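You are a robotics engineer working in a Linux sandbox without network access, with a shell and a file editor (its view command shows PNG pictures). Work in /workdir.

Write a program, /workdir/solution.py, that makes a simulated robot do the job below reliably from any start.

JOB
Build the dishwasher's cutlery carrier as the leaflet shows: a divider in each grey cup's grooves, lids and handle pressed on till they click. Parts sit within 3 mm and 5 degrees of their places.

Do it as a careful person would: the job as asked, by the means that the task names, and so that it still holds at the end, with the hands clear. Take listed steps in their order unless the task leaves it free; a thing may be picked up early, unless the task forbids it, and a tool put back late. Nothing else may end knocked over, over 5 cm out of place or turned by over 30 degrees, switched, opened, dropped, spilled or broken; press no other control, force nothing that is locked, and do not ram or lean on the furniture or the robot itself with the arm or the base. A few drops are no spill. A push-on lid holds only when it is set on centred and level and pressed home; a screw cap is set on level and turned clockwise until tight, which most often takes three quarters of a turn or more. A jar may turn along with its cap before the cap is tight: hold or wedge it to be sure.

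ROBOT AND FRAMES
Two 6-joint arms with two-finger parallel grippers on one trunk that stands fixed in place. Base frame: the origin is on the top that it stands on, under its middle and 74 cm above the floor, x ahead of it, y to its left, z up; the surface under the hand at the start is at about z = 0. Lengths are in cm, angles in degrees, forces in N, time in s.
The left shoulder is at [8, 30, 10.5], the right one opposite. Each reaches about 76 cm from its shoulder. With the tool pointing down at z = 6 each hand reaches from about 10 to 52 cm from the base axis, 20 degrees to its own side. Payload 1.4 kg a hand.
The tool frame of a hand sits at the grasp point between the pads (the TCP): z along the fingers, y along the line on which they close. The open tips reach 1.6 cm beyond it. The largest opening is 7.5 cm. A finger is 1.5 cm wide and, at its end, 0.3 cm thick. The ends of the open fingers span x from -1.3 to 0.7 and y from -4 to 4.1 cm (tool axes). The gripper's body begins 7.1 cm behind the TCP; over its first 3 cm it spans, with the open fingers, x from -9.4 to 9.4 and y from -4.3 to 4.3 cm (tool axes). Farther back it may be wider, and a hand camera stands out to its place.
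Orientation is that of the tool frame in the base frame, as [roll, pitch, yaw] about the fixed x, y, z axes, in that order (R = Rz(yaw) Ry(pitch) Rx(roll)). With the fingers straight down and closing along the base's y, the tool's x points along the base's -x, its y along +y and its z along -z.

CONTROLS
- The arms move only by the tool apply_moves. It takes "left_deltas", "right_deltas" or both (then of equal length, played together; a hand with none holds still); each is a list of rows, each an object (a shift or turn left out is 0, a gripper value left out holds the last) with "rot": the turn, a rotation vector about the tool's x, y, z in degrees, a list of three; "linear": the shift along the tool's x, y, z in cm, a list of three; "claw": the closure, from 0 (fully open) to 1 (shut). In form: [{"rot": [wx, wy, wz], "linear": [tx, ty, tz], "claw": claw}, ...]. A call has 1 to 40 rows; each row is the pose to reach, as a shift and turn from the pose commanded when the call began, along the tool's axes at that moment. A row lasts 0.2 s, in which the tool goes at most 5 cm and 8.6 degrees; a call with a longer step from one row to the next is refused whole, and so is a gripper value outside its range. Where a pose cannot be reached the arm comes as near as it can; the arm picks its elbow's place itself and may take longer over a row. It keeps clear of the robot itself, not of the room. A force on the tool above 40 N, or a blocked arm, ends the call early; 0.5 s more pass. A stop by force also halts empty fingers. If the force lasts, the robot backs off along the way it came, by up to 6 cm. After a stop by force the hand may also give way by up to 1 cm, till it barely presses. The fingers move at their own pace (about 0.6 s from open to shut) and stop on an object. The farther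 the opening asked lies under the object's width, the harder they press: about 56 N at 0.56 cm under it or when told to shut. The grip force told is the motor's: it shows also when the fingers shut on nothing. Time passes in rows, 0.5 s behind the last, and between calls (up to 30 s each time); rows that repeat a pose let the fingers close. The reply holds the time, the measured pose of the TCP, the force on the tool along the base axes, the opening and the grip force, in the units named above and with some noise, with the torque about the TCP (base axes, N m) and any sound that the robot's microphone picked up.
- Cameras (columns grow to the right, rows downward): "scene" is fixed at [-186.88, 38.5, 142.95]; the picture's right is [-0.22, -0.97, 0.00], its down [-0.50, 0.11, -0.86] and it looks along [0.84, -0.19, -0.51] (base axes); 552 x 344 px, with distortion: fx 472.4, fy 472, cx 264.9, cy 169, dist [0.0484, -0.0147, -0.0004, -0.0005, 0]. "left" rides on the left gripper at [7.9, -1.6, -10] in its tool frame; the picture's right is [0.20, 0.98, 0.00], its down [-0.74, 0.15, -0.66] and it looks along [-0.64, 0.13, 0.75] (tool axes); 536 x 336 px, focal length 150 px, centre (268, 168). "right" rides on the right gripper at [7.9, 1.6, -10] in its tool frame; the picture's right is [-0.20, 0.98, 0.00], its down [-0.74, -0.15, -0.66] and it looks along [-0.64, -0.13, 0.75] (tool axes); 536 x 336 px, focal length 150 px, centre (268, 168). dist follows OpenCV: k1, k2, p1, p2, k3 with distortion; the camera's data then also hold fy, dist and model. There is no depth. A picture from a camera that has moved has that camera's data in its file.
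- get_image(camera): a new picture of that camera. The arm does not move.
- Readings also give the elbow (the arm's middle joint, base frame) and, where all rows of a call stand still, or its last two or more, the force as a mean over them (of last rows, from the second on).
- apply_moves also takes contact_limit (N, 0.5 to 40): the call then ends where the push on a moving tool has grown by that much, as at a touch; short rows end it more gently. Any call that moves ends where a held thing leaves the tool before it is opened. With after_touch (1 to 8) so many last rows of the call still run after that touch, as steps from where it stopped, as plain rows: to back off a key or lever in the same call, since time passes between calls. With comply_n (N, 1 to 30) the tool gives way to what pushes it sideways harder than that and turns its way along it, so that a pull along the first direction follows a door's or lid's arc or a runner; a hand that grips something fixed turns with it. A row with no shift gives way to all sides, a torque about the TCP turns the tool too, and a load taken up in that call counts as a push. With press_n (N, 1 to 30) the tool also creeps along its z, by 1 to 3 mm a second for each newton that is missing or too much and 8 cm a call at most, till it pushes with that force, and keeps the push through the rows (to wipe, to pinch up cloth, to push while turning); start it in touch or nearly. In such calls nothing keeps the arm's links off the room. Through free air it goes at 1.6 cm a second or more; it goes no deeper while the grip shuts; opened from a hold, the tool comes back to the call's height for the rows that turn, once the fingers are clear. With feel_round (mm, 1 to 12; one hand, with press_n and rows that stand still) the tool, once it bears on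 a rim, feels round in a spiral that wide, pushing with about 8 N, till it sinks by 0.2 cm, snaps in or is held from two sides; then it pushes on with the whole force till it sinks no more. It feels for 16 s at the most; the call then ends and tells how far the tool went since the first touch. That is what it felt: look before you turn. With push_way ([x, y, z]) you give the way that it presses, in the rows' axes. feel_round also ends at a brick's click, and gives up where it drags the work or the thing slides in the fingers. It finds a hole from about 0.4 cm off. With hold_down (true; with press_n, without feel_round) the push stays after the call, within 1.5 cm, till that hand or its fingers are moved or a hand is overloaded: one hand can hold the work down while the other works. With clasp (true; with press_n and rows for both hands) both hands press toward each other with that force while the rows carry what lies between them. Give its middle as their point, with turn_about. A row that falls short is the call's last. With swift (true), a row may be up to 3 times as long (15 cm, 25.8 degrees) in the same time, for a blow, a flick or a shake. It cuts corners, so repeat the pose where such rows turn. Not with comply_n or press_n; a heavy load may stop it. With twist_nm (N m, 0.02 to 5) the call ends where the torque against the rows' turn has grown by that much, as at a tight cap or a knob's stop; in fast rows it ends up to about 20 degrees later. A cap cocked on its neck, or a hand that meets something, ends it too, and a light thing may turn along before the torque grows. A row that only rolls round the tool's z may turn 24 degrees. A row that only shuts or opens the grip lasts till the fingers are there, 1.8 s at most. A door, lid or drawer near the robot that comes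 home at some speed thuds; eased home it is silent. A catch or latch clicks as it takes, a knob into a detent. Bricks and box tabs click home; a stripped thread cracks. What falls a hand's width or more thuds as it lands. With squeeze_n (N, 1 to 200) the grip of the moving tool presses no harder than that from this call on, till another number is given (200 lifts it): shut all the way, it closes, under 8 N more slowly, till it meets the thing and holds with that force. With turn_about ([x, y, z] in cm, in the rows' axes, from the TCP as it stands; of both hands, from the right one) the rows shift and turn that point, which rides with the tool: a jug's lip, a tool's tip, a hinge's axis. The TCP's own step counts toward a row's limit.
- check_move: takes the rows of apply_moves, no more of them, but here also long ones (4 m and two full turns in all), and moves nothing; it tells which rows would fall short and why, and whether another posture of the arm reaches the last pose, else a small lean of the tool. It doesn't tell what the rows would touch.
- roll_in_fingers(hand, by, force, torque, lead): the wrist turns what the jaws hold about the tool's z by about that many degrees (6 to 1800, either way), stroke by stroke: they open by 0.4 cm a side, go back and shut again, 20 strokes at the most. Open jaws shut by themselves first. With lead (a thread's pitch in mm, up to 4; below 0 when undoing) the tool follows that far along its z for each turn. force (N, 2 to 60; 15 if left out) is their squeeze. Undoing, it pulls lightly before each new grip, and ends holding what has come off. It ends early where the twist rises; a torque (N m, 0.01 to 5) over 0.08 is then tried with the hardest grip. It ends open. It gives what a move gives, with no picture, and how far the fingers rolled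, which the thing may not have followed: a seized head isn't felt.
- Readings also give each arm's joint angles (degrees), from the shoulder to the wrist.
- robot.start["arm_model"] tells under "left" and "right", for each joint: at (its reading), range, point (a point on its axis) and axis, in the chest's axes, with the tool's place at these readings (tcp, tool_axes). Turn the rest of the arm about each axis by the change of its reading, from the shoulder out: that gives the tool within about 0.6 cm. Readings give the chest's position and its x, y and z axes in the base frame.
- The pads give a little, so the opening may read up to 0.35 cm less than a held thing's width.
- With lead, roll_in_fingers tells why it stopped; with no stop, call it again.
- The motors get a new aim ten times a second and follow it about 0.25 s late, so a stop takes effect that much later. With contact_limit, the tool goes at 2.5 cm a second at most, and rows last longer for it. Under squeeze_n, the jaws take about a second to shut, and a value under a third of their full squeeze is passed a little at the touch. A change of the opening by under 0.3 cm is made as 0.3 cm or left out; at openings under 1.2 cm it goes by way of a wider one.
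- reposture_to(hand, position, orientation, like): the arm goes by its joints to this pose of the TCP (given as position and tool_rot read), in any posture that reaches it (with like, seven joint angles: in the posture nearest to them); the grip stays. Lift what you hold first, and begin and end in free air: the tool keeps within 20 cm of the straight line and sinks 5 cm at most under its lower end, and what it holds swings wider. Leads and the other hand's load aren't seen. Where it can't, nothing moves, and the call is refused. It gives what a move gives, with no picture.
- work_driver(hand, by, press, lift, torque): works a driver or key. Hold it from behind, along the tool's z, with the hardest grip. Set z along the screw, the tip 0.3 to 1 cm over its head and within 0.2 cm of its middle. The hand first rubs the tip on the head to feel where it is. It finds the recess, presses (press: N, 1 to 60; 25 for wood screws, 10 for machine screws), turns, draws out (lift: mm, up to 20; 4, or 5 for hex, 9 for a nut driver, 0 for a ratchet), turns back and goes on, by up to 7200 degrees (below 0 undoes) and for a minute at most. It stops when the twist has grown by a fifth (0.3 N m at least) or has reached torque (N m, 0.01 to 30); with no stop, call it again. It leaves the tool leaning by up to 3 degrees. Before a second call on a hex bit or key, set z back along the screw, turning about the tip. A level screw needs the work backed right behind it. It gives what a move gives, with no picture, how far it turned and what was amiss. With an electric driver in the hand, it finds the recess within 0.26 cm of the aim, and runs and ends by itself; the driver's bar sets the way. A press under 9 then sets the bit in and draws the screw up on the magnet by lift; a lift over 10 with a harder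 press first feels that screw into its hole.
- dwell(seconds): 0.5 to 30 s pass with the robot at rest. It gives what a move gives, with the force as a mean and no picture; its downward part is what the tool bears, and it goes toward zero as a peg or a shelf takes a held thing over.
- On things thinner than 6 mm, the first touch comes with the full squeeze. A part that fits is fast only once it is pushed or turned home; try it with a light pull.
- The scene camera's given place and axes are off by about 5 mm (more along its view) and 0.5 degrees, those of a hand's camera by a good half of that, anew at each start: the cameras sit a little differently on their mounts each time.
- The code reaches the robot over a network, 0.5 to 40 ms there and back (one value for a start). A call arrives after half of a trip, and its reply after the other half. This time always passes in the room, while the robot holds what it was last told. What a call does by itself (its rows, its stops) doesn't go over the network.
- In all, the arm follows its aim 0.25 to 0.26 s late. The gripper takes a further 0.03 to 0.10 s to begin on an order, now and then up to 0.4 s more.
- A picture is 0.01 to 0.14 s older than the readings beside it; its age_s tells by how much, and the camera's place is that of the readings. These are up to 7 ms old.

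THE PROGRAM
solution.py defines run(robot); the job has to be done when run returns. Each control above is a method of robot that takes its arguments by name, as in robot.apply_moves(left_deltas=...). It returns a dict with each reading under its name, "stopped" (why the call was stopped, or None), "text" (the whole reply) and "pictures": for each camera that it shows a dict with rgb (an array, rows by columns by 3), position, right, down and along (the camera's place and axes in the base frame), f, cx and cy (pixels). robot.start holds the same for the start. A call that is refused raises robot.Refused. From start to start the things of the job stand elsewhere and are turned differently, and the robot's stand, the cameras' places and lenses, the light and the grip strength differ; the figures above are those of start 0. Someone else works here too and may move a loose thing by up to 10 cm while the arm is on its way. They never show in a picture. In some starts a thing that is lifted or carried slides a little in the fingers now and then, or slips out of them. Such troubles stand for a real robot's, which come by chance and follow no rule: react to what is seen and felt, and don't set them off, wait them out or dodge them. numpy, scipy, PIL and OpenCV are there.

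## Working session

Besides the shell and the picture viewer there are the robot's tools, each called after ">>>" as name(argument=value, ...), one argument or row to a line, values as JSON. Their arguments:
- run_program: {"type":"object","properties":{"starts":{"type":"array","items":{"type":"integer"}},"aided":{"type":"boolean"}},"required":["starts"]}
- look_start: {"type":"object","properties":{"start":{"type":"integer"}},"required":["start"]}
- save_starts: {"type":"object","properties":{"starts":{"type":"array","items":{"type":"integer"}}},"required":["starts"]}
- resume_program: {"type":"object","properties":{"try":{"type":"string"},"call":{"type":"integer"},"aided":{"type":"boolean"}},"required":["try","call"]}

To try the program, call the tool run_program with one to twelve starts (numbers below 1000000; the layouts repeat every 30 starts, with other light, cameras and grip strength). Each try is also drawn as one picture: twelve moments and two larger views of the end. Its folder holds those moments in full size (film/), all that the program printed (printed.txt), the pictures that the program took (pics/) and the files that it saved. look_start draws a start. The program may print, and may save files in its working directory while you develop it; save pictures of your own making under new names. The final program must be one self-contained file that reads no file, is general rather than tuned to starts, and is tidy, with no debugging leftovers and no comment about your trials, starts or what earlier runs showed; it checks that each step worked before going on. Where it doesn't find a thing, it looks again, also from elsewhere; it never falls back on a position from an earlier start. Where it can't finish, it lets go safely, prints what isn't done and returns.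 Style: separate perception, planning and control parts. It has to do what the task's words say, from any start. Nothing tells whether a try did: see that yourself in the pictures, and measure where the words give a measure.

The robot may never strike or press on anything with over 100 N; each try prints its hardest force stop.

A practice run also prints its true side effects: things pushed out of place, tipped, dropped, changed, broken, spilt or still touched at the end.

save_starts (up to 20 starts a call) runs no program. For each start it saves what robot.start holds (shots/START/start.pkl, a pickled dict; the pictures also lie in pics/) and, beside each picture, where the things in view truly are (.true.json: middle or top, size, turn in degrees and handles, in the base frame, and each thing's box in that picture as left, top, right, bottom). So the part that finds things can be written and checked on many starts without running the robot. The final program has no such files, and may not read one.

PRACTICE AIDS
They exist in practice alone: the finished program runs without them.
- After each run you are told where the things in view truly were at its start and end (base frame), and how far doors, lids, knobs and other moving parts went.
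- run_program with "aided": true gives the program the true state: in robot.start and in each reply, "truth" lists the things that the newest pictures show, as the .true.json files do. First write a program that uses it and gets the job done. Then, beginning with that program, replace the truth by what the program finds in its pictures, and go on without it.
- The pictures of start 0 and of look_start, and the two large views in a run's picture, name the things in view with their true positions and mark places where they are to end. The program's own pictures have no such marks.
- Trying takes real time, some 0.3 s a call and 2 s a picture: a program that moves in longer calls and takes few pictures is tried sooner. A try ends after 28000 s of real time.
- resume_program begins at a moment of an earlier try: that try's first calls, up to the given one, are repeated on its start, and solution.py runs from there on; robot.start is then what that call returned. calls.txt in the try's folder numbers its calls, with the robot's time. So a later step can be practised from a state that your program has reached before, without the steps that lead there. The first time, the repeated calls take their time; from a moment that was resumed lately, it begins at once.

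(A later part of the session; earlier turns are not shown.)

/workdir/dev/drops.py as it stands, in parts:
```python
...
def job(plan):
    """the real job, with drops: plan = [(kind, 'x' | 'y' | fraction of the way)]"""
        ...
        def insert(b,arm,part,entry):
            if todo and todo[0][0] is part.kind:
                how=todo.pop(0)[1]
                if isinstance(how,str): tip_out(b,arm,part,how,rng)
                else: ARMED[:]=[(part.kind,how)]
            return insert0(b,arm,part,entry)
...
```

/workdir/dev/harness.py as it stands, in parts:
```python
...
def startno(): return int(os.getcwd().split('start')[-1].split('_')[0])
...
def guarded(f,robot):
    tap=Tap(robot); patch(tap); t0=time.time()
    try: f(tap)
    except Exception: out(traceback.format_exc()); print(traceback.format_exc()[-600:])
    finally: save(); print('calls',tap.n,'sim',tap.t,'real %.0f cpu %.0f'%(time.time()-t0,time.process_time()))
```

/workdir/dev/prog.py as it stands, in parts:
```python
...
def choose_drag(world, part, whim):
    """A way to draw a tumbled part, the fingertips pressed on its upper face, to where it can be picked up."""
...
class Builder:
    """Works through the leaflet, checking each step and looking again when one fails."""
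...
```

```bash
cd /workdir && cat dev/harness.py | head -120; cat dev/dr.sh; cat dev/summ.py
```

```text
"""development harness: logs every call, can seed the world from the truth, checkpoints for resume"""
from util import *
import prog, json, traceback
from layouts import things
class Tap:
    def __init__(s,robot): s.r=robot; s.start=robot.start; s.Refused=robot.Refused; s.n=0; s.t=robot.start.get('t',0); s.last=None; s.truth=robot.start.get('truth')
    def __getattr__(s,name):
        f=getattr(s.r,name)
        def g(**kw):
            s.n+=1; rep=f(**kw); s.last=rep
            if 't' in rep: s.t=rep['t']
            if 'truth' in rep and rep['truth']:
                s.truth=rep['truth']
                for t in tlist(s.truth):
                    TRUTH[:]=[o for o in TRUTH if not (o['name']==t['name'] and np.linalg.norm(np.subtract(o['centre'],t['centre']))<3)]+[t]
            if name!='get_image':
                side='left' if 'left_deltas' in kw else 'right'
                extra=[l for l in rep['text'].split('\n') if not l.startswith(('t:','left_','right_','chest')) and 'joints allow' not in l]
                rows=kw.get(side+'_deltas',[])
                if CFG.get('calls'): out(f"   #{s.n} t={s.t:.1f} {side[0]} rows={len(rows)}",{k:v for k,v in kw.items() if 'deltas' not in k},np.array(rep[side+'_position']),'F',np.array(rep[side+'_wrist_force']),'w',rep[side+'_grip_width'],' | '.join(extra)[:300])
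                LOG.append(dict(kind='move',n=s.n,kw=kw,rep={k:v for k,v in rep.items() if k!='pictures'}))
            return rep
        return g
TRUTH=[]; LOG=[]; CFG={}; FILE=[None]
def out(*a):
    if FILE[0] is None: FILE[0]=open('trace.txt','w')
    print(*[('%.2f'%x if isinstance(x,float) else x) for x in a],file=FILE[0],flush=True)
def flush(): save()
def startno(): return int(os.getcwd().split('start')[-1].split('_')[0])
def tlist(truth): return truth['things'] if isinstance(truth,dict) else (truth or [])
def truth_of(part,truth):
    c=carry(part.pose(),((part.kind.fine.low+part.kind.fine.high)/2)[None])[0]
    T=[t for t in tlist(truth) if KIND.get(t['name']) is part.kind]
    if not T: return None,c
    t=min(T,key=lambda t:np.linalg.norm(t['centre']-c)); return t,c
def pname(p): return p.kind.name.replace(' ','_')+str([q for q in p.world.stock if q.kind is p.kind].index(p))
def snapshot(w): return dict(state=w.state.copy(),cov=np.float32(w.covariance),joints={k:(h.joints,h.opening) for k,h in w.hands.items()},
    parts=[(p.kind.name,p.slot,None if p.parent is None else p.parent.side if isinstance(p.parent,Hand) else w.stock.index(p.parent),p.anchor,p.slack,p.found) for p in w.stock])
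KINDS={k.name:k for k in vars(prog).values() if isinstance(k,Kind)}
def restore(d):
    w=World()
    for name,slot,par,anchor,slack,*f in d['parts']:
        p=Part(w,KINDS[name]); p.slot,p.anchor,p.slack,p.found=slot,anchor,slack,f[0] if f else True; w.stock.append(p)
    for p,e in zip(w.stock,d['parts']): p.parent=None if e[2] is None else w.hands[e[2]] if isinstance(e[2],str) else w.stock[e[2]]
    w.state=d['state'].copy(); w.covariance=np.float64(d['cov'])+1e-10*np.eye(len(w.state))
    for k,h in w.hands.items(): h.joints,h.opening=d['joints'][k]
    return w
def patch(tap):
    pic0=Arm.picture; track0=World.track
    def picture(s):
        p=pic0(s); k=sum(e['kind']=='pic' for e in LOG); p.k=k
        LOG.append(dict(kind='pic',k=k,n=tap.n,t=tap.t,h=s.side,pic={a:b for a,b in tap.last['pictures'][s.side].items() if a!='rgb'},truth=tap.last.get('truth'),before=snapshot(s.world),tag=''))
        return p
    def track(s,hand,pic,wanted=(),**kw):
        T0=hand.pose(); A0={p:(p.anchor,p.local()) for p in s.stock}; fits=track0(s,hand,pic,wanted,**kw)
        for p in s.stock:
            if p.anchor is not A0[p][0]: out('  SLIP',pname(p),to_twist(inverse(A0[p][1])@p.local())*[1,1,1,57,57,57])
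        e=[e for e in LOG if e['kind']=='pic'][pic.k]; e['after']=snapshot(s); e['after']['cov']=None; e['wanted']=[s.stock.index(p) for p in wanted]
        txt=''
        for p in wanted:
            if p not in fits: continue
            f=fits[p]; txt+=f" {pname(p)}:{f.score:.2f}/{f.size:.0f}/{f.share:.2f}{'' if f.good() else ' BAD'}{' SHIFTED' if getattr(f,'shifted',0) else ''}"
            t,c=truth_of(p,e['truth'])
            if t and CFG.get('err',1): txt+=f" e={c-t['centre']} {((heading(p.pose())-t['yaw']+90)%180-90):.1f} tilt {np.degrees(np.arccos(min(1,p.pose()[2,2]))):.1f}/{t['tilt']}"
        out(f"  pic{pic.k} #{tap.n} t={tap.t:.1f} {hand.side[0]} jump %.2f %.2f"%gap(T0,hand.pose()),txt,'others',' '.join('%.2f'%f.score+(f'!{pname(p)}/{f.size:.0f}/{f.share:.1f}' if f.score<.36 and f.size>40 and f.share>.5 else '') for p,f in fits.items() if p not in wanted))
        return fits
    Arm.picture=picture; World.track=track
    find0=prog.find
    def find(w,pics,root,*a,**k):
        t0=time.process_time(); ok=find0(w,pics,root,*a,**k); t,c=truth_of(root,TRUTH) if ok else (None,None)
        out('  find',pname(root),ok,len(pics),'pics',['%.2f'%r[0] for r in w.log],root.pose()[:2,3],'%.0f'%heading(root.pose()),'err',(c-t['centre'])[:2] if t else '-','%.0fs'%(time.process_time()-t0)); return ok
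    prog.find=find
    adv0=Builder.advance
    def advance(b):
        seat=b.next_seat() if b.frame.found else None
        if seat and seat.kind.name in CFG.get('ck',()) and seat.kind.name not in CFG.setdefault('done',[]): CFG['done'].append(seat.kind.name); checkpoint(b,tap,seat.kind.name)
        return adv0(b)
    Builder.advance=advance
    Builder.note=lambda s,*a: out(f'[{tap.t:.1f} #{tap.n}]',*a)
class Pk(pickle.Pickler):
    def persistent_id(s,o): return ('kind',o.name) if isinstance(o,Kind) else ('tap',) if isinstance(o,Tap) else None
def checkpoint(b,tap,tag=''):
    with open(f'ck_{tap.n}.pkl','wb') as f: Pk(f).dump(b)
    out('CHECKPOINT',tap.n,tag)
def load_checkpoint(path,tap):
    u=pickle.Unpickler(open(path,'rb')); u.persistent_load=lambda i: KINDS[i[1]] if i[0]=='kind' else tap
    return u.load()
def seed(w,s,noise=.3):
    rng=np.random.default_rng(0)
    for t in things(s%30):
        if t['name'] in KIND and t['name']!='divider': w.add(KIND[t['name']],None,tpose(t)@on_table(*rng.normal(0,noise,2),rng.normal(0,3*noise)),spread(.4,.4,.02,.05,.05,2),LOOSE)
    D=[t for t in things(s%30) if t['name']=='divider']
    if not w.all(DIVIDER_STAND): w.add(DIVIDER_STAND,None,on_table(*np.mean([t['centre'][:2] for t in D],0),D[0]['yaw']),spread(.4,.4,.02,.05,.05,2),LOOSE)
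    for k in (-1,0,1): w.add(DIVIDER,w.all(DIVIDER_STAND)[0],shift(k*DIVIDER_PITCH,0,STAND_FLOOR),spread(.08,.05,.02,1,.3,.5))
    if not w.all(HANDLE_STAND): w.add(HANDLE_STAND,None,shift(0,0,-1.2)@w.all(HANDLE)[0].pose(),spread(.4,.4,.02,.05,.05,2),LOOSE)
    w.all(HANDLE)[0].put(w.all(HANDLE_STAND)[0],shift(0,0,STAND_FLOOR),spread(.1,.1,.02,1,.1,.4))
def save():
    pickle.dump(LOG,open('log.pkl','wb'))
def guarded(f,robot):
    tap=Tap(robot); patch(tap); t0=time.time()
    try: f(tap)
    except Exception: out(traceback.format_exc()); print(traceback.format_exc()[-600:])
    finally: save(); print('calls',tap.n,'sim',tap.t,'real %.0f cpu %.0f'%(time.time()-t0,time.process_time()))
grep -vE "^   #|^  pic|level|width|lowered" /workdir/runs/$1/trace.txt | awk '!/find .* 16 pics/ || NR>9' | cut -c1-${2:-170} | sed -E 's/, ?/ /g; s/ +/ /g; s/'"'"'//g'
import sys,glob,re
for d in sorted(glob.glob(f'/workdir/runs/{sys.argv[1]}*')):
    s=''
    for l in open(d+'/trace.txt'):
        m=re.match(r'\[([\d.]+) #(\d+)\] (.*)',l)
        if l.startswith('  SLIP'): s+='S' if len(sys.argv)<3 else '\n'+l.rstrip()
        elif l.startswith('  find') and 'False' in l: s+=' NF:'+l.split()[1]
        elif l.startswith('Traceback'): s+=' CRASH'
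        elif m:
            t=m[3]
            if ' cost ' in t: w=t.split(' cost ')[0].split(); s+=' '+''.join(x[0] for x in w[:-1]).replace('gc','c')+w[-1][0].upper()
            elif t.startswith('haul'): s+=' haul'
            elif t.startswith('push'): s+=' PUSH'
            elif t.startswith('attempt'): s+='x'
            elif t.startswith('SETBACK'): s+=f'!({m[1][:-2]})'
    print(d.split('/')[-1],s)
```

```bash
cd /workdir && cat > solution.py <<'F'
import sys; sys.path.insert(0,'/workdir/dev')
from drops import *
CFG['calls']=1; CFG['ck']=('grey cup','green cup','divider','slotted lid','handle')
PLANS={70:[(GREY_CUP,0.3),(DIVIDER,0.3),(BLUE_LID,0.5)],
71:[(GREY_CUP,0.6),(DIVIDER,0.7),(HANDLE,0.3)],
72:[(GREEN_CUP,0.4),(BLUE_LID,0.85),(HANDLE,0.7)],
73:[(GREY_CUP,0.15),(DIVIDER,0.15),(GREEN_LID,0.4)],
74:[(DIVIDER,0.5),(BLUE_LID,0.25),(HANDLE,0.12)],
77:[(DIVIDER,0.9),(BLUE_LID,0.65),(HANDLE,0.5)],
78:[(GREEN_CUP,0.8),(DIVIDER,0.1),(GREEN_LID,0.75)],
79:[(DIVIDER,0.4),(BLUE_LID,0.15),(HANDLE,0.9)]}
def run(robot):
    if startno() in (71,79):
        up0=Builder.step_up; done=[]
        def step_up(b,part,seat,whim):
            if part.kind is DIVIDER and not done:
                done.append(1); s=choose_drag(b.world,part,whim)
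                if s.cost<np.inf: return s
            return up0(b,part,seat,whim)
        Builder.step_up=step_up
    guarded(job(PLANS[startno()]),robot)
F
df -h /workdir | tail -1
```

```text
/dev/vda        252G  6.9G   75G   9% /
```

>>> run_program(
  starts=[70,71,72,73,74,77,78,79],
  aided=true,
)

```text
start 70: the program ran to its end; ended at 860 s after 482 calls; force stops 0; side effects: none; picture: runs/020_start70/film.png
truly, at the start (base frame, cm): carrier frame middle [23.2, -31.9, 1.8], turned -95.0 degrees; cutlery cup middle [8.3, -15.8, 5.0], turned 85.0 degrees; divider middle [25.9, -53.5, 5.7], turned 3.0 degrees; cutlery cup middle [54.3, 0.3, 5.0], turned 135.0 degrees; divider middle [33.7, -53.2, 5.7], turned 3.0 degrees; cutlery cup middle [15.3, -1.9, 5.0], turned 85.0 degrees; divider middle [41.5, -52.8, 5.7], turned 3.0 degrees; small-parts cup middle [31.8, -9.8, 5.0], turned -109.0 degrees; slotted lid middle [41.6, -44.1, 1.3], turned -102.0 degrees; slotted lid middle [37.4, -25.5, 1.3], turned -81.0 degrees; slotted lid middle [43.0, -35.1, 1.3], turned -93.0 degrees; mesh lid middle [45.9, -16.6, 1.3], turned -88.0 degrees; carrier handle middle [33.5, -65.2, 10.1], turned 4.0 degrees; cold handle middle [38.9, 24.0, 1.3], turned -35.0 degrees; bell cover middle [29.9, 23.5, 1.4], turned -90.0 degrees; dome nut middle [46.4, 19.0, 1.1], turned -90.0 degrees
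truly, at the end (base frame, cm): carrier frame middle [22.3, -10.3, 1.8], turned -94.0 degrees; cutlery cup middle [22.5, -7.1, 5.4], turned 86.0 degrees; divider middle [22.2, -13.4, 5.2], turned 86.0 degrees; cutlery cup middle [22.2, -13.4, 5.4], turned 86.0 degrees; divider middle [23.1, -1.0, 5.2], turned 86.0 degrees; cutlery cup middle [23.1, -0.9, 5.4], turned -94.0 degrees; divider middle [22.6, -7.1, 5.2], turned 86.0 degrees; small-parts cup middle [21.7, -19.6, 5.4], turned -94.0 degrees; slotted lid middle [22.5, -7.1, 11.1], turned 86.0 degrees; slotted lid middle [23.1, -0.9, 11.1], turned -94.0 degrees; slotted lid middle [22.2, -13.4, 11.1], turned 86.0 degrees; mesh lid middle [21.7, -19.6, 11.1], turned -94.0 degrees; carrier handle middle [22.3, -10.3, 9.3], turned 86.0 degrees; faucet base middle [35.4, 46.0, 6.3], turned -90.0 degrees; bonnet nut middle [22.4, 23.5, 0.8], turned -90.0 degrees; bell cover middle [29.9, 23.5, 1.4], turned -90.0 degrees
Setback: the grey cup slipped out of the fingers
Setback: the grey cup is not where it was
Setback: the divider slipped out of the fingers
Setback: the slotted lid slipped out of the fingers
Setback: the slotted lid is not where it was
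The carrier is built.
calls 482 sim 860.4 real 1462 cpu 151

start 71: the program ran to its end; ended at 706 s after 426 calls; force stops 0; side effects: none; picture: runs/020_start71/film.png
truly, at the start (base frame, cm): carrier frame middle [22.5, -9.7, 1.8], turned -98.0 degrees; cutlery cup middle [12.5, 13.7, 5.0], turned -3.0 degrees; divider middle [26.6, -33.5, 5.7], turned 0.0 degrees; cutlery cup middle [56.5, 17.6, 5.0], turned 95.0 degrees; divider middle [34.4, -33.5, 5.7], turned 0.0 degrees; cutlery cup middle [26.5, 20.8, 5.0], turned -7.0 degrees; divider middle [42.2, -33.3, 5.7], turned 0.0 degrees; small-parts cup middle [36.2, 12.2, 5.0], turned -94.0 degrees; slotted lid middle [40.3, -24.8, 1.3], turned -105.0 degrees; slotted lid middle [36.6, -4.3, 1.3], turned -88.0 degrees; slotted lid middle [40.2, -15.3, 1.3], turned -90.0 degrees; mesh lid middle [36.6, 3.8, 1.3], turned 90.0 degrees; carrier handle middle [33.9, -41.6, 10.1], turned 0.0 degrees; hot handle middle [38.9, 34.0, 1.3], turned -70.0 degrees; divider stand middle [34.4, -33.5, 1.5], turned 0.0 degrees; bell cover middle [29.9, 35.0, 1.4], turned -90.0 degrees
truly, at the end (base frame, cm): carrier frame middle [22.2, -9.6, 1.8], turned -99.0 degrees; cutlery cup middle [23.6, -0.4, 5.4], turned 81.0 degrees; cutlery cup middle [21.6, -12.8, 5.4], turned -99.0 degrees; cutlery cup middle [22.6, -6.5, 5.4], turned -99.0 degrees; divider middle [23.7, -0.5, 5.2], turned 81.0 degrees; small-parts cup middle [20.7, -18.8, 5.4], turned -99.0 degrees; slotted lid middle [22.6, -6.5, 11.1], turned -99.0 degrees; slotted lid middle [23.6, -0.4, 11.1], turned -99.0 degrees; slotted lid middle [21.6, -12.8, 11.1], turned -99.0 degrees; mesh lid middle [20.7, -18.8, 11.1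], turned 81.0 degrees; carrier handle middle [22.2, -9.6, 9.3], turned -99.0 degrees; bonnet nut middle [22.4, 35.0, 0.8], turned -90.0 degrees; bonnet nut middle [22.4, 43.5, 0.8], turned -90.0 degrees; bell cover middle [29.9, 35.0, 1.4], turned -90.0 degrees; bell cover middle [29.9, 43.5, 1.4], turned -90.0 degrees; handle stand middle [33.7, -41.7, 1.7], turned 0.0 degrees
Setback: the grey cup slipped out of the fingers
Setback: the divider slipped out of the fingers
Setback: the handle slipped out of the fingers
The carrier is built.
calls 426 sim 706.4 real 1250 cpu 122

start 72: the program ran to its end; ended at 1746 s after 833 calls; force stops 0; side effects: none; picture: runs/020_start72/film.png
truly, at the start (base frame, cm): carrier frame middle [29.4, -30.1, 1.8], turned -91.0 degrees; cutlery cup middle [9.9, -13.3, 5.0], turned 145.0 degrees; divider middle [26.6, -53.5, 5.7], turned 0.0 degrees; cutlery cup middle [35.3, -7.9, 5.0], turned 5.0 degrees; divider middle [34.4, -53.5, 5.7], turned 0.0 degrees; cutlery cup middle [22.6, -7.5, 5.0], turned 39.0 degrees; divider middle [42.2, -53.5, 5.7], turned 0.0 degrees; small-parts cup middle [15.5, 5.4, 5.0], turned 123.0 degrees; slotted lid middle [44.4, -45.0, 1.3], turned -96.0 degrees; slotted lid middle [43.2, -26.7, 1.3], turned -95.0 degrees; slotted lid middle [43.8, -36.5, 1.3], turned -86.0 degrees; mesh lid middle [47.3, -10.8, 1.3], turned 5.0 degrees; carrier handle middle [31.2, -62.3, 10.1], turned -3.0 degrees; cold handle middle [38.9, 24.0, 1.3], turned -35.0 degrees; bell cover middle [29.9, 23.5, 1.4], turned -90.0 degrees; dome nut middle [46.4, 19.0, 1.1], turned -90.0 degrees
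truly, at the end (base frame, cm): carrier frame middle [22.5, -10.5, 1.8], turned -94.0 degrees; cutlery cup middle [23.1, -1.2, 5.4], turned 86.0 degrees; cutlery cup middle [22.8, -7.4, 5.4], turned -94.0 degrees; cutlery cup middle [22.3, -13.6, 5.4], turned -94.0 degrees; small-parts cup middle [21.9, -19.8, 5.4], turned 86.0 degrees; slotted lid middle [23.1, -1.2, 11.1], turned 86.0 degrees; slotted lid middle [22.8, -7.4, 11.1], turned -94.0 degrees; slotted lid middle [22.3, -13.6, 11.1], turned 86.0 degrees; mesh lid middle [21.9, -19.8, 11.1], turned 86.0 degrees; carrier handle middle [37.3, -34.1, 1.1], turned 67.0 degrees; faucet base middle [35.4, 46.0, 6.3], turned -90.0 degrees; bonnet nut middle [22.4, 23.5, 0.8], turned -90.0 degrees; bell cover middle [29.9, 23.5, 1.4], turned -90.0 degrees; divider stand middle [34.4, -53.5, 1.5], turned 0.0 degrees; bonnet nut middle [22.4, 15.0, 0.8], turned -90.0 degrees; bell cover middle [29.9, 15.0, 1.4], turned -90.0 degrees
Setback: the green cup slipped out of the fingers
Setback: the slotted lid slipped out of the fingers
Setback: missed the slotted lid
Setback: the handle slipped out of the fingers
Setback: the handle is not where it was
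Setback: cannot find the handle
Setback: the handle is not where it was
Setback: the handle is not where it was
Setback: the handle is not where it was
Setback: the handle is not where it was
Setback: the handle is not where it was
Setback: cannot find the handle
Setback: cannot find the handle
Setback: the handle is not where it was
Setback: the handle is not where it was
Setback: cannot find the handle
Not in place: handle
calls 833 sim 1746.2 real 2595 cpu 454

start 73: the program ran to its end; ended at 696 s after 419 calls; force stops 0; side effects: none; picture: runs/020_start73/film.png
truly, at the start (base frame, cm): carrier frame middle [20.3, -1.0, 1.8], turned 107.0 degrees; cutlery cup middle [2.9, 14.4, 5.0], turned 103.0 degrees; divider middle [28.8, -25.0, 5.7], turned 6.0 degrees; cutlery cup middle [54.3, 32.6, 5.0], turned 0.0 degrees; divider middle [36.6, -24.3, 5.7], turned 6.0 degrees; cutlery cup middle [16.4, 23.9, 5.0], turned 87.0 degrees; divider middle [44.3, -23.5, 5.7], turned 6.0 degrees; small-parts cup middle [34.9, 23.1, 5.0], turned 178.0 degrees; slotted lid middle [44.7, -13.9, 1.3], turned -79.0 degrees; slotted lid middle [37.8, 11.0, 1.3], turned -61.0 degrees; slotted lid middle [40.0, -4.0, 1.3], turned -109.0 degrees; mesh lid middle [44.7, 26.8, 1.3], turned -11.0 degrees; carrier handle middle [29.3, -34.0, 10.1], turned 4.0 degrees; divider stand middle [36.6, -24.3, 1.5], turned 6.0 degrees; bell cover middle [29.9, 45.0, 1.4], turned -90.0 degrees; bonnet nut middle [22.4, 45.0, 0.8], turned -90.0 degrees
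truly, at the end (base frame, cm): carrier frame middle [20.4, -1.0, 1.8], turned 107.0 degrees; cutlery cup middle [19.5, 2.0, 5.4], turned 107.0 degrees; divider middle [21.3, -3.8, 5.2], turned 107.0 degrees; cutlery cup middle [17.6, 7.9, 5.4], turned -73.0 degrees; divider middle [19.5, 2.0, 5.2], turned 107.0 degrees; cutlery cup middle [21.3, -3.9, 5.4], turned 107.0 degrees; divider middle [17.6, 8.0, 5.2], turned 108.0 degrees; small-parts cup middle [23.2, -9.8, 5.4], turned 107.0 degrees; slotted lid middle [21.3, -3.9, 11.1], turned -73.0 degrees; slotted lid middle [17.6, 7.9, 11.1], turned -73.0 degrees; slotted lid middle [19.5, 2.0, 11.1], turned -73.0 degrees; mesh lid middle [23.2, -9.8, 11.1], turned -72.0 degrees; carrier handle middle [20.4, -1.0, 9.3], turned 107.0 degrees; filter housing middle [25.4, -52.0, 6.0], turned -90.0 degrees; filter housing middle [15.4, -52.0, 6.0], turned -90.0 degrees; bell cover middle [29.9, 45.0, 1.4], turned -90.0 degrees
Setback: the grey cup slipped out of the fingers
Setback: the divider slipped out of the fingers
Setback: the slotted lid slipped out of the fingers
Setback: the mesh lid slipped out of the fingers
The carrier is built.
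calls 419 sim 695.9 real 1213 cpu 103

start 74: the program ran to its end; ended at 740 s after 437 calls; force stops 0; side effects: none; picture: runs/020_start74/film.png
truly, at the start (base frame, cm): carrier frame middle [22.9, -12.8, 1.8], turned 62.0 degrees; cutlery cup middle [27.7, 15.8, 5.0], turned 173.0 degrees; divider middle [28.5, -34.7, 5.7], turned 2.0 degrees; cutlery cup middle [40.7, 22.4, 5.0], turned -87.0 degrees; divider middle [36.3, -34.4, 5.7], turned 2.0 degrees; cutlery cup middle [15.4, 20.5, 5.0], turned -166.0 degrees; divider middle [44.1, -34.1, 5.7], turned 2.0 degrees; small-parts cup middle [42.4, 12.6, 5.0], turned 110.0 degrees; slotted lid middle [41.6, -24.4, 1.3], turned -82.0 degrees; slotted lid middle [43.2, -6.2, 1.3], turned -86.0 degrees; slotted lid middle [42.5, -15.6, 1.3], turned -85.0 degrees; mesh lid middle [41.1, 1.6, 1.3], turned -89.0 degrees; carrier handle middle [33.3, -45.1, 10.1], turned 3.0 degrees; divider stand middle [36.3, -34.4, 1.5], turned 2.0 degrees; hot handle middle [38.9, 34.0, 1.3], turned -70.0 degrees; bell cover middle [29.9, 35.0, 1.4], turned -90.0 degrees
truly, at the end (base frame, cm): carrier frame middle [22.7, -12.8, 1.8], turned 61.0 degrees; cutlery cup middle [24.2, -10.1, 5.4], turned 62.0 degrees; divider middle [21.2, -15.5, 5.2], turned 61.0 degrees; cutlery cup middle [27.1, -4.6, 5.4], turned -118.0 degrees; divider middle [24.2, -10.1, 5.2], turned 61.0 degrees; cutlery cup middle [21.2, -15.5, 5.4], turned -119.0 degrees; divider middle [27.1, -4.7, 5.2], turned -118.0 degrees; small-parts cup middle [18.2, -21.0, 5.4], turned 61.0 degrees; slotted lid middle [21.2, -15.5, 11.1], turned -119.0 degrees; slotted lid middle [24.2, -10.1, 11.1], turned -118.0 degrees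; slotted lid middle [27.1, -4.6, 11.1], turned -119.0 degrees; mesh lid middle [18.2, -21.0, 11.1], turned -118.0 degrees; carrier handle middle [22.7, -12.8, 9.3], turned 61.0 degrees; bonnet nut middle [22.4, 35.0, 0.8], turned -90.0 degrees; bell cover middle [29.9, 35.0, 1.4], turned -90.0 degrees; bonnet nut middle [22.4, 43.5, 0.8], turned -90.0 degrees
Setback: the grey cup is not where it was
Setback: the divider slipped out of the fingers
Setback: the slotted lid slipped out of the fingers
Setback: the handle slipped out of the fingers
The carrier is built.
calls 437 sim 740.1 real 1319 cpu 126

start 77: the program ran to its end; ended at 1109 s after 591 calls; force stops 0; side effects: none; picture: runs/020_start77/film.png
truly, at the start (base frame, cm): carrier frame middle [22.6, -14.5, 1.8], turned 100.0 degrees; cutlery cup middle [34.0, 12.3, 5.0], turned -74.0 degrees; cutlery cup middle [40.1, 23.1, 5.0], turned -10.0 degrees; divider middle [25.6, -35.8, 5.7], turned -1.0 degrees; cutlery cup middle [22.7, 22.5, 5.0], turned 77.0 degrees; divider middle [33.4, -35.9, 5.7], turned -1.0 degrees; small-parts cup middle [53.7, 12.2, 5.0], turned 128.0 degrees; slotted lid middle [37.3, -25.3, 1.3], turned -82.0 degrees; slotted lid middle [39.5, -6.2, 1.3], turned -76.0 degrees; slotted lid middle [40.1, -15.3, 1.3], turned -80.0 degrees; mesh lid middle [39.9, 2.9, 1.3], turned -87.0 degrees; carrier handle middle [34.7, -44.9, 10.1], turned -6.0 degrees; hot handle middle [38.9, 34.0, 1.3], turned -70.0 degrees; bell cover middle [29.9, 35.0, 1.4], turned -90.0 degrees; dome nut middle [46.4, 39.0, 1.1], turned -90.0 degrees; cold handle middle [38.9, 44.0, 1.3], turned -35.0 degrees
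truly, at the end (base frame, cm): carrier frame middle [25.6, 6.8, 1.8], turned 79.0 degrees; cutlery cup middle [26.2, 9.9, 5.4], turned -102.0 degrees; divider middle [15.9, -35.3, 5.7], turned -1.0 degrees; cutlery cup middle [27.3, 16.0, 5.4], turned -101.0 degrees; divider middle [27.3, 16.0, 5.2], turned 79.0 degrees; cutlery cup middle [25.0, 3.7, 5.4], turned 79.0 degrees; divider middle [29.4, 15.5, 5.1], turned 47.0 degrees; small-parts cup middle [23.7, -2.4, 5.4], turned 79.0 degrees; slotted lid middle [37.3, -25.3, 1.3], turned -82.0 degrees; slotted lid middle [39.5, -6.2, 1.3], turned -76.0 degrees; slotted lid middle [40.1, -15.3, 1.3], turned -80.0 degrees; mesh lid middle [39.9, 2.9, 1.3], turned -87.0 degrees; carrier handle middle [34.7, -44.9, 10.1], turned -6.0 degrees; bonnet nut middle [22.4, 35.0, 0.8], turned -90.0 degrees; bell cover middle [29.9, 35.0, 1.4], turned -90.0 degrees; bonnet nut middle [22.4, 43.5, 0.8], turned -90.0 degrees
Setback: the divider slipped out of the fingers
Setback: missed the divider
Setback: the divider does not go in
Setback: the divider does not go in
Setback: the divider does not go in
Setback: the divider does not go in
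Setback: the frame is not where it was
Setback: the divider is not where it was
Setback: missed the divider
Setback: missed the divider
Setback: missed the grey cup
Setback: the divider is not where it was
Not in place: mesh lid, slotted lid, slotted lid, slotted lid, divider, divider, handle
calls 591 sim 1109.4 real 1796 cpu 216

start 78: the program ran to its end; ended at 643 s after 289 calls; force stops 0; side effects: none; picture: runs/020_start78/film.png
truly, at the start (base frame, cm): carrier frame middle [26.8, 0.7, 1.8], turned -85.0 degrees; cutlery cup middle [13.3, 4.2, 5.0], turned -137.0 degrees; divider middle [24.6, -22.7, 5.7], turned -1.0 degrees; cutlery cup middle [29.7, 34.8, 5.0], turned 169.0 degrees; divider middle [32.4, -22.8, 5.7], turned -1.0 degrees; cutlery cup middle [9.8, 15.9, 5.0], turned 127.0 degrees; divider middle [40.2, -22.9, 5.7], turned -1.0 degrees; small-parts cup middle [37.2, 23.4, 5.0], turned -124.0 degrees; slotted lid middle [40.0, -14.4, 1.3], turned -83.0 degrees; slotted lid middle [42.6, 3.8, 1.3], turned -81.0 degrees; slotted lid middle [40.1, -5.4, 1.3], turned -95.0 degrees; mesh lid middle [42.6, 13.3, 1.3], turned -91.0 degrees; carrier handle middle [27.1, -33.5, 10.1], turned 9.0 degrees; divider stand middle [32.4, -22.8, 1.5], turned -1.0 degrees; handle stand middle [27.1, -33.3, 1.7], turned 9.0 degrees; hot handle middle [38.9, 44.0, 1.3], turned -70.0 degrees
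truly, at the end (base frame, cm): carrier frame middle [26.2, 0.8, 1.8], turned -87.0 degrees; cutlery cup middle [25.7, 10.1, 5.4], turned -87.0 degrees; divider middle [24.6, -22.7, 5.7], turned -1.0 degrees; cutlery cup middle [26.1, 4.0, 5.4], turned 93.0 degrees; divider middle [32.4, -22.8, 5.7], turned -1.0 degrees; cutlery cup middle [26.4, -2.3, 5.4], turned 93.0 degrees; divider middle [40.2, -22.9, 5.7], turned -1.0 degrees; small-parts cup middle [42.1, -11.6, 3.7], turned -8.0 degrees; slotted lid middle [36.2, -12.6, 1.9], turned -98.0 degrees; slotted lid middle [42.6, 3.8, 1.3], turned -81.0 degrees; slotted lid middle [39.1, -3.1, 1.3], turned -78.0 degrees; mesh lid middle [42.6, 13.3, 1.3], turned -91.0 degrees; carrier handle middle [27.0, -33.3, 10.1], turned 9.0 degrees; filter housing middle [25.4, -52.0, 6.0], turned -90.0 degrees; filter housing middle [15.4, -52.0, 6.0], turned -90.0 degrees; bonnet nut middle [22.4, 45.0, 0.8], turned -90.0 degrees
Setback: the green cup slipped out of the fingers
Setback: no way to seat a green cup
Setback: missed the green cup
Not in place: green cup, mesh lid, slotted lid, slotted lid, slotted lid, divider, divider, divider, handle
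calls 289 sim 643.0 real 1038 cpu 186

start 79: the program ran to its end; ended at 838 s after 495 calls; force stops 0; side effects: none; picture: runs/020_start79/film.png
truly, at the start (base frame, cm): carrier frame middle [24.2, -23.2, 1.8], turned -98.0 degrees; cutlery cup middle [49.8, 8.3, 5.0], turned 0.0 degrees; divider middle [21.8, -44.3, 5.7], turned 0.0 degrees; cutlery cup middle [39.3, 12.3, 5.0], turned -106.0 degrees; divider middle [29.6, -44.3, 5.7], turned 0.0 degrees; cutlery cup middle [17.0, 15.2, 5.0], turned 20.0 degrees; divider middle [37.4, -44.3, 5.7], turned 0.0 degrees; small-parts cup middle [42.6, -4.2, 5.0], turned -68.0 degrees; slotted lid middle [38.5, -35.7, 1.3], turned 84.0 degrees; slotted lid middle [39.6, -17.4, 1.3], turned -96.0 degrees; slotted lid middle [43.8, -26.2, 1.3], turned -82.0 degrees; mesh lid middle [26.7, 3.0, 1.3], turned 98.0 degrees; carrier handle middle [28.0, -54.2, 10.1], turned -7.0 degrees; cold handle middle [38.9, 34.0, 1.3], turned -35.0 degrees; hot handle middle [38.9, 24.0, 1.3], turned -70.0 degrees; dome nut middle [46.4, 29.0, 1.1], turned -90.0 degrees
truly, at the end (base frame, cm): carrier frame middle [22.4, -10.9, 1.8], turned -97.0 degrees; cutlery cup middle [22.1, -14.0, 5.4], turned -97.0 degrees; cutlery cup middle [22.8, -7.8, 5.4], turned -97.0 degrees; divider middle [22.8, -7.8, 5.2], turned 83.0 degrees; small-parts cup middle [21.3, -20.1, 5.4], turned -97.0 degrees; slotted lid middle [22.8, -7.8, 11.1], turned 83.0 degrees; slotted lid middle [23.5, -1.6, 11.1], turned -97.0 degrees; slotted lid middle [22.1, -14.0, 11.1], turned -97.0 degrees; mesh lid middle [21.3, -20.1, 11.1], turned 83.0 degrees; carrier handle middle [22.4, -10.9, 9.3], turned 83.0 degrees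; bell cover middle [29.9, 33.5, 1.4], turned -90.0 degrees; divider stand middle [29.6, -44.3, 1.5], turned 0.0 degrees; bell cover middle [29.9, 25.0, 1.4], turned -90.0 degrees; handle stand middle [28.0, -54.2, 1.7], turned -7.0 degrees; faucet base middle [35.4, 56.0, 6.3], turned -90.0 degrees; filter housing middle [25.4, -72.0, 6.0], turned -90.0 degrees
Setback: the divider slipped out of the fingers
Setback: the slotted lid slipped out of the fingers
Setback: the handle slipped out of the fingers
The carrier is built.
calls 495 sim 837.8 real 1454 cpu 120
```

```bash
cd /workdir && for s in 72 77 78; do echo == $s; bash dev/dr.sh 020_start$s 150 | tail -n +8 | head -70; done
```

```text
== 72
[194.4 #104] SETBACK Setback(the green cup slipped out of the fingers)
 SLIP frame0 [-0.04 0.32 -0. -0.04 0.02 0.27]
 find green_cup0 True 3 pics [0.64 0.25 0.21 0.52 0.52 0.29 0.52 0.24 0.51 0.38 0.35 0.16] [38.35 -6.18] 119 err [
[210.1 #113] green cup right cost 1.40 [-2.75 -2. 8.9 ] [-1 1]
CHECKPOINT 132 divider
[241.5 #132] haul green cup right 1.70 [ 21.35 -19.3 ]
[261.5 #142] divider right cost 2.33 [0. 0. 8.2] [-1 1]
[296.2 #164] divider right cost 2.71 [0. 0. 8.2] [-1 1]
[330.5 #185] divider right cost 3.15 [0. 0. 8.2] [-1 1]
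CHECKPOINT 206 slotted lid
[364.2 #206] slotted lid right cost 2.08 [0. 0. 2.8] [-1 1]
DROP slotted lid 12 15
[378.8 #216] SETBACK Setback(the slotted lid slipped out of the fingers)
 find slotted_lid1 False 3 pics [0.28 0.13 0.12 0.18 0.04 0.03 0.07 0.01 0.22 0.26 0.10 0.23] [22.94 -1.19] 86 err
 find slotted_lid1 False 6 pics [0.24 0.10 0.13 0.13 0.05 0.22 0.06 0.21 0.01 0.20 0.12 0.29] [22.93 -1.19] 86 err
 find slotted_lid1 True 14 pics [0.32 0.17 0.23] [ 37.41 -14.49] 41 err [ 0.41 -0.99] 1s
[456.0 #252] slotted lid right cost 2.44 [0. 0. 2.8] [-1 1]
[492.8 #276] slotted lid right cost 2.21 [0. 0. 2.8] [1 1]
[506.1 #286] SETBACK Setback(missed the slotted lid)
 find slotted_lid1 True 3 pics [0.29 0.18 0.10 0.36 0.25 0.28 0.25 0.27 0.28 0.18 0.38 0.16] [ 36.91 -13.38] 42 er
[521.3 #295] slotted lid right cost 5.30 [0. 3.3 0.65] None
[537.9 #303] hand over slotted lid left 1.67 False [0. 0. 2.8] [ 38.28 -10.34 22.82]
[563.2 #317] slotted lid left cost 0.91 [0.32 0.01 2.86] [ 1 -1]
[596.2 #335] slotted lid right cost 2.51 [0. 0. 2.8] [1 1]
[632.0 #360] mesh lid right cost 2.93 [0. 0. 2.8] [1 1]
CHECKPOINT 385 handle
[666.3 #385] handle right cost 3.83 [ 0. 0. 16.5] [-1 1]
DROP handle 16 23
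[683.9 #396] SETBACK Setback(the handle slipped out of the fingers)
 find handle0 True 3 pics [0.06 0.05 0.07 0.04 0.06 0.05 0.07 0.08 0.03 0.02 0.03 0.32] [ 29.84 -62.8 ] -1 err [-0
[700.8 #405] handle right cost 2.83 [ 0. 0. 16.5] [-1 1]
[709.9 #407] SETBACK Setback(the handle is not where it was)
 find handle0 False 3 pics [0.00 0.00 0.00 0.07 0.00 0.08 0.00 0.00 0.00 0.00 0.00 -0.30 0.00] [ 30.85 -62.15] 
 find handle0 False 6 pics [0.00 0.00 0.00 0.00 0.00 0.04 0.00 0.00 0.00 0.00 0.04 -0.30 0.03] [ 30.87 -62.17] 
 find handle0 False 14 pics [0.00 0.00 0.00] [ 20.08 -79.19] 129 err - 4s
 find handle0 False 22 pics [0.00 0.00 0.00] [ 53.71 -24.02] 94 err - 6s
 find handle0 False 6 pics [0.00 0.00 0.00 0.00 0.00 0.00 0.00 0.00 0.00 0.03 0.00 -0.30 -0.03] [ 30.88 -62.17]
 find handle0 False 22 pics [0.00 0.00 0.00] [ 19.49 -77.43] 152 err - 6s
[810.9 #459] SETBACK Setback(cannot find the handle)
 find handle0 True 3 pics [0.01 0.00 0.00 0.08 0.03 0.02 0.00 0.00 0.06 0.00 0.00 0.32 0.06] [ 23.21 -10.29] 97
[851.3 #468] drag handle right 6.68 [ 23.21 -10.29 0.43] [23.15 -8.71 0.43] 41.24
[864.9 #470] SETBACK Setback(the handle is not where it was)
 find handle0 False 3 pics [0.00 0.03 0.04 0.00 0.00 0.12 0.00 0.14 0.00 0.00 0.03 0.09] [ 30.86 -62.18] -3 err - 
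 find handle0 False 6 pics [0.00 0.00 0.00 0.00 0.00 0.00 0.00 0.00 0.00 0.00 0.00 0.05 0.07] [ 30.86 -62.18] -
 find handle0 False 14 pics [0.00 0.00 0.00] [59.74 49.43] 70 err - 3s
 find handle0 False 22 pics [0.00 0.00 0.00] [60.44 39.11] 79 err - 6s
 find handle0 True 6 pics [0.00 0.00 0.00 0.13 0.04 0.00 0.00 0.00 0.00 0.00 0.02 0.00 0.07] [21.01 0.6 ] 103 
[965.5 #522] handle right cost 7.74 [-13.75 -0.19 11.93] None
[984.4 #524] SETBACK Setback(the handle is not where it was)
 find handle0 True 3 pics [0.00 0.00 0.00 0.19 0.18 0.06 0.05 0.21 0.04 0.00 0.00 0.06 0.11] [ 14.37 -11.04] 69
[1007.9 #534] handle left cost 6.79 [ 9.2 -0.03 17.3 ] None
[1011.8 #536] SETBACK Setback(the handle is not where it was)
 find handle0 False 3 pics [0.00 0.00 0.00 0.00 0.00 0.00 0.05 0.00 0.00 0.00 0.00 -0.00 -0.01] [ 30.87 -62.17]
 find handle0 False 6 pics [0.00 0.00 0.00 0.02 0.00 0.00 0.00 0.00 0.00 0.00 0.00 -0.01 0.06] [ 30.86 -62.18] 
 find handle0 False 14 pics [0.00 0.00 0.00] [ 48.97 -22.31] 74 err - 4s
 find handle0 False 22 pics [0.00 0.00 0.00] [63.22 37.57] 69 err - 8s
 find handle0 True 6 pics [0.00 0.00 0.00 0.01 0.01 0.01 0.00 0.00 0.00 0.03 0.04 -0.02 0.13] [ 30.2 -61.5] -1 
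[1123.1 #589] handle right cost 6.18 [ 0. 0. 16.5] [1 1]
[1148.0 #591] SETBACK Setback(the handle is not where it was)
 find handle0 True 3 pics [0.00 0.00 0.00 0.00 0.00 0.00 0.00 0.00 0.01 0.00 0.00 0.34 -0.07] [ 22.15 -10.78] 7
[1162.1 #600] handle right cost 3.79 [ 4.3 0. 16.5] [-1 1]
[1172.5 #602] SETBACK Setback(the handle is not where it was)
 SLIP frame0 [ 0.08 -0.18 0.01 -0.03 -0.04 -0.21]
 find handle0 False 3 pics [0.01 0.00 0.00 0.00 0.00 0.00 0.00 0.00 0.00 0.00 0.07 0.10] [ 30.99 -62.17] -3 err - 
 find handle0 False 6 pics [0.00 0.01 0.01 0.06 0.03 0.03 0.04 0.06 0.13 0.00 0.00 0.07 0.01] [ 30.99 -62.17] -
 find handle0 False 14 pics [0.00 0.00 0.00] [ 54.03 -23.69] 92 err - 4s
 find handle0 False 22 pics [0.00 0.00 0.00] [ 61.19 -22.39] 109 err - 7s
 find handle0 False 6 pics [0.00 0.00 0.00 0.01 0.01 0.02 0.06 0.02 0.01 0.00 0.00 0.01 0.03] [ 30.55 -62.09] -
 find handle0 False 22 pics [0.00 0.00 0.00] [ 59.82 -23.55] 99 err - 7s
[1277.7 #654] SETBACK Setback(cannot find the handle)
== 77
CHECKPOINT 134 divider
[237.9 #134] divider right cost 2.90 [0. 0. 8.2] [-1 1]
DROP divider 15 17
[251.8 #144] SETBACK Setback(the divider slipped out of the fingers)
 find divider2 True 3 pics [0.29 0.13 0.08 0.11 0.38 0.38 0.31 0.15 0.33 0.38 0.34 0.22 -0.30] [26.32 -7.18] -7
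[275.3 #154] divider left cost 5.45 [-1.99 0. 2.07] None
[288.6 #164] SETBACK Setback(missed the divider)
 find divider2 False 3 pics [0.22 0.17 0.14 0.23 0.26 0.11 0.11 0.14 0.18 0.21 0.23 0.21 -0.04] [ 33.73 -36.04]
 find divider2 False 6 pics [0.24 0.10 0.23 0.13 0.12 0.13 0.12 0.14 0.12 0.26 0.09 0.21 -0.04] [ 33.73 -36.04]
 SLIP grey_cup0 [-0.36 -0.15 1.97 -1.68 0.25 1.28]
 find divider2 False 14 pics [0.25 0.19 0.19] [51.94 -3.21] 91 err - 2s
 find divider2 True 22 pics [0.13 0.29 0.15] [57.08 -0.9 ] -4 err [35.18 7.1 ] 5s
[397.7 #217] divider right cost 3.74 [0. 0. 8.7] [-1 1]
 SLIP frame0 [ 0.18 1.28 -0. 0. 0. 5.62]
[430.2 #234] attempt failed
[443.6 #243] attempt failed
[458.1 #253] attempt failed
[473.3 #263] attempt failed
[476.2 #265] SETBACK Setback(the divider does not go in)
[476.2 #265] divider right cost 1.68 [ 0.17 -0.05 8.52] [-1 1]
[489.3 #275] attempt failed
[504.0 #285] attempt failed
[518.0 #294] attempt failed
[532.5 #303] attempt failed
[535.4 #305] SETBACK Setback(the divider does not go in)
[535.4 #305] divider right cost 1.89 [ 0.41 -0.09 8.33] [-1 1]
[547.5 #314] attempt failed
[556.1 #321] attempt failed
[565.0 #328] attempt failed
[574.0 #335] attempt failed
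[577.2 #337] SETBACK Setback(the divider does not go in)
[577.2 #337] divider right cost 1.41 [ 0.58 -0.12 7.81] [1 1]
[594.5 #346] attempt failed
[610.8 #356] attempt failed
[626.4 #366] attempt failed
[643.0 #376] attempt failed
[646.9 #378] SETBACK Setback(the divider does not go in)
[646.9 #378] divider right cost 2.97 [ 0.85 -0.14 7.66] [-1 1]
 SLIP divider1 [-3.43 -0.08 0.27 -0.59 23.75 0.25]
[664.4 #388] attempt failed
[687.6 #402] SETBACK Setback(the frame is not where it was)
 SLIP divider_stand0 [-2.91 0.04 -0. 0.02 0. 1.31]
 find frame0 False 3 pics [0.31] [ 22.58 -16.11] 107 err - 3s
 find frame0 True 6 pics [0.33] [ 22.56 -16.07] 106 err [ 0.66 -0.27] 6s
[720.0 #420] push home grey cup 1.89 2.15
[754.3 #432] haul green cup right 1.63 [ 21.31 -19.24]
[769.4 #443] divider right cost 6.77 [-1.93 -0. 7.05] None
[774.9 #445] SETBACK Setback(the divider is not where it was)
 find divider2 True 3 pics [0.12 0.09 0.10 0.12 0.18 0.20 0.09 0.09 0.21 0.22 0.18 0.38 0.05] [21.34 -7.38] 88 
[796.8 #455] divider left cost 2.67 [0. 0. 8.2] [1 1]
[808.6 #463] SETBACK Setback(missed the divider)
 find divider2 False 3 pics [0.08 0.06 0.08 0.22 0.25 0.24 0.25 0.23 0.16 0.20 0.24 0.24 -0.13] [ 32. -35.85]
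 find divider2 True 6 pics [0.23 0.25 0.09 0.33 0.23 0.27 0.17 0.24 0.22 0.29 0.28 0.19 0.01] [17.11 -6.76] 87 
[856.9 #483] drag divider left 9.33 [17.11 -6.76 10.05] [23.89 15.25 10.05] 54.00
 SLIP divider2 [-0.2 1.19 -0.5 16.45 -3.07 -9.55]
 SLIP frame0 [-1.38 -1.44 -0. 0.06 0.05 -6.71]
 find divider2 False 3 pics [0.12 0.10 0.18 0.19 0.13 0.20 0.13 0.17 0.21 -0.09 -0.11] [ 31.98 -35.86] -1 err - 3s
 SLIP grey_cup1 [ 0.09 -0.01 1.85 0.43 -3.88 -1.37]
 find divider2 False 6 pics [0.20 0.12 0.10 0.20 0.19 0.15 0.12 0.16 0.18 0.18 0.15 0.24 -0.06] [ 31.99 -35.87]
 find divider2 False 14 pics [0.13 0.17 0.12] [31.16 8.12] 80 err - 3s
 find divider2 False 22 pics [0.13 0.11] [27.65 5.66] -1 err - 6s
 find divider2 True 6 pics [0.17 0.12 0.11 0.21 0.18 0.20 0.19 0.20 0.20 0.14 0.22 -0.21 -0.02] [31.32 7.57] 7
[1006.2 #541] divider left cost 5.46 [-0. -0.2 3.03] None
[1022.9 #549] SETBACK Setback(missed the divider)
[1022.9 #549] push home grey cup 1.91 2.14
[1039.9 #558] SETBACK Setback(missed the grey cup)
 find frame0 True 3 pics [0.43 0.08 0.23] [26.29 6.56] 80 err [ 0.59 -0.34] 3s
[1053.1 #567] push home grey cup 1.89 2.01
 find divider2 True 3 pics [0.12 0.15 0.09 0.11 0.16 0.18 0.34 0.23 0.32 0.36 0.27 0.33 0.04] [29.36 13.94] 169
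[1098.4 #588] drag divider right 7.53 [29.36 13.94 13.13] [16.91 19.48 13.13] 44.61
== 78
[200.7 #107] SETBACK Setback(the green cup slipped out of the fingers)
 find green_cup0 True 3 pics [0.23 0.28 0.11 0.51 0.34 0.29 0.15 0.14 0.15 0.38 0.38 0.14] [ 48.79 -13.93] -177 er
[223.6 #117] SETBACK Setback(no way to seat a green cup)
 find green_cup0 True 3 pics [0.16 0.14 0.13 0.56 0.19 0.32 0.21 0.16 0.14 0.52 0.35 0.01] [ 48.99 -14.06] -175 er
[248.1 #126] drag green cup right 33.02 [ 48.99 -14.06 3.54] [46.6 -8.32 3.54] 3.01
 find green_cup0 True 3 pics [0.15 0.13 0.13 0.61 0.61 0.18 0.21 0.16 0.28 0.51 0.41 -0.04] [47.45 -8.64] -169 err
[283.2 #141] drag green cup right 34.77 [47.45 -8.64 3.49] [47.01 -9.16 3.49] 9.75
 find green_cup0 True 3 pics [0.19 0.17 0.17 0.52 0.51 0.21 0.22 0.16 0.19 0.57 0.57 -0.03] [47.4 -8.87] -175 err
[323.6 #156] drag green cup right 34.67 [47.4 -8.87 3.57] [45.41 -7.84 3.57] 10.71
 find green_cup0 True 3 pics [0.19 0.17 0.14 0.63 0.62 0.28 0.23 0.26 0.22 0.54 0.55 -0.02] [46.94 -8.14] -172 err
[358.2 #172] drag green cup right 35.22 [46.94 -8.14 3.56] [45.66 -7.9 3.56] 7.41
 find green_cup0 True 3 pics [0.17 0.14 0.09 0.51 0.22 0.20 0.51 0.19 0.51 0.32 0.58 -0.05] [46.89 -8.1 ] -171 err
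[394.7 #187] drag green cup right 24.26 [46.89 -8.1 3.49] [50.69 -8.81 3.49] 77.27
 find green_cup0 True 3 pics [0.16 0.14 0.19 0.57 0.58 0.18 0.31 0.23 0.46 0.50 0.50 -0.02] [45.13 -5.39] -176 err
[428.2 #202] drag green cup right 28.35 [45.13 -5.39 3.68] [49.94 -9.39 3.68] 69.13
 find green_cup0 True 3 pics [0.14 0.16 0.15 0.42 0.60 0.22 0.23 0.23 0.56 0.58 0.61 -0.01] [44.62 -5.58] 179 err 
[463.1 #217] drag green cup right 41.02 [44.62 -5.58 3.58] [ 51.15 -12.96 3.58] 87.95
 find green_cup0 True 3 pics [0.15 0.12 0.12 0.57 0.60 0.21 0.21 0.24 0.17 0.55 0.47 0.03] [44.82 -6.66] 176 err [
[497.0 #233] drag green cup right 33.99 [44.82 -6.66 3.51] [48.94 -8.81 3.51] 54.83
 find green_cup0 True 3 pics [0.14 0.15 0.16 0.48 0.46 0.22 0.23 0.24 0.20 0.55 0.55 0.03] [ 43.08 -16.53] 163 err
[547.9 #249] green cup left cost 18.61 [-0.61 4.35 10.35] None
[559.6 #257] SETBACK Setback(missed the green cup)
 find green_cup0 True 3 pics [0.20 0.14 0.15 0.48 0.48 0.47 0.52 0.29 0.20 0.55 0.55 -0.01] [44.95 -7.33] 175 err 
[583.1 #267] drag green cup right 26.92 [44.95 -7.33 3.51] [ 51.26 -10.94 3.51] 73.05
 find green_cup0 True 3 pics [0.16 0.16 0.11 0.55 0.43 0.21 0.21 0.55 0.19 0.56 0.46 -0.02] [45.18 -7.42] 176 err 
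[618.3 #282] drag green cup right 26.38 [45.18 -7.42 3.61] [47.98 -9.58 3.61] 62.80
```

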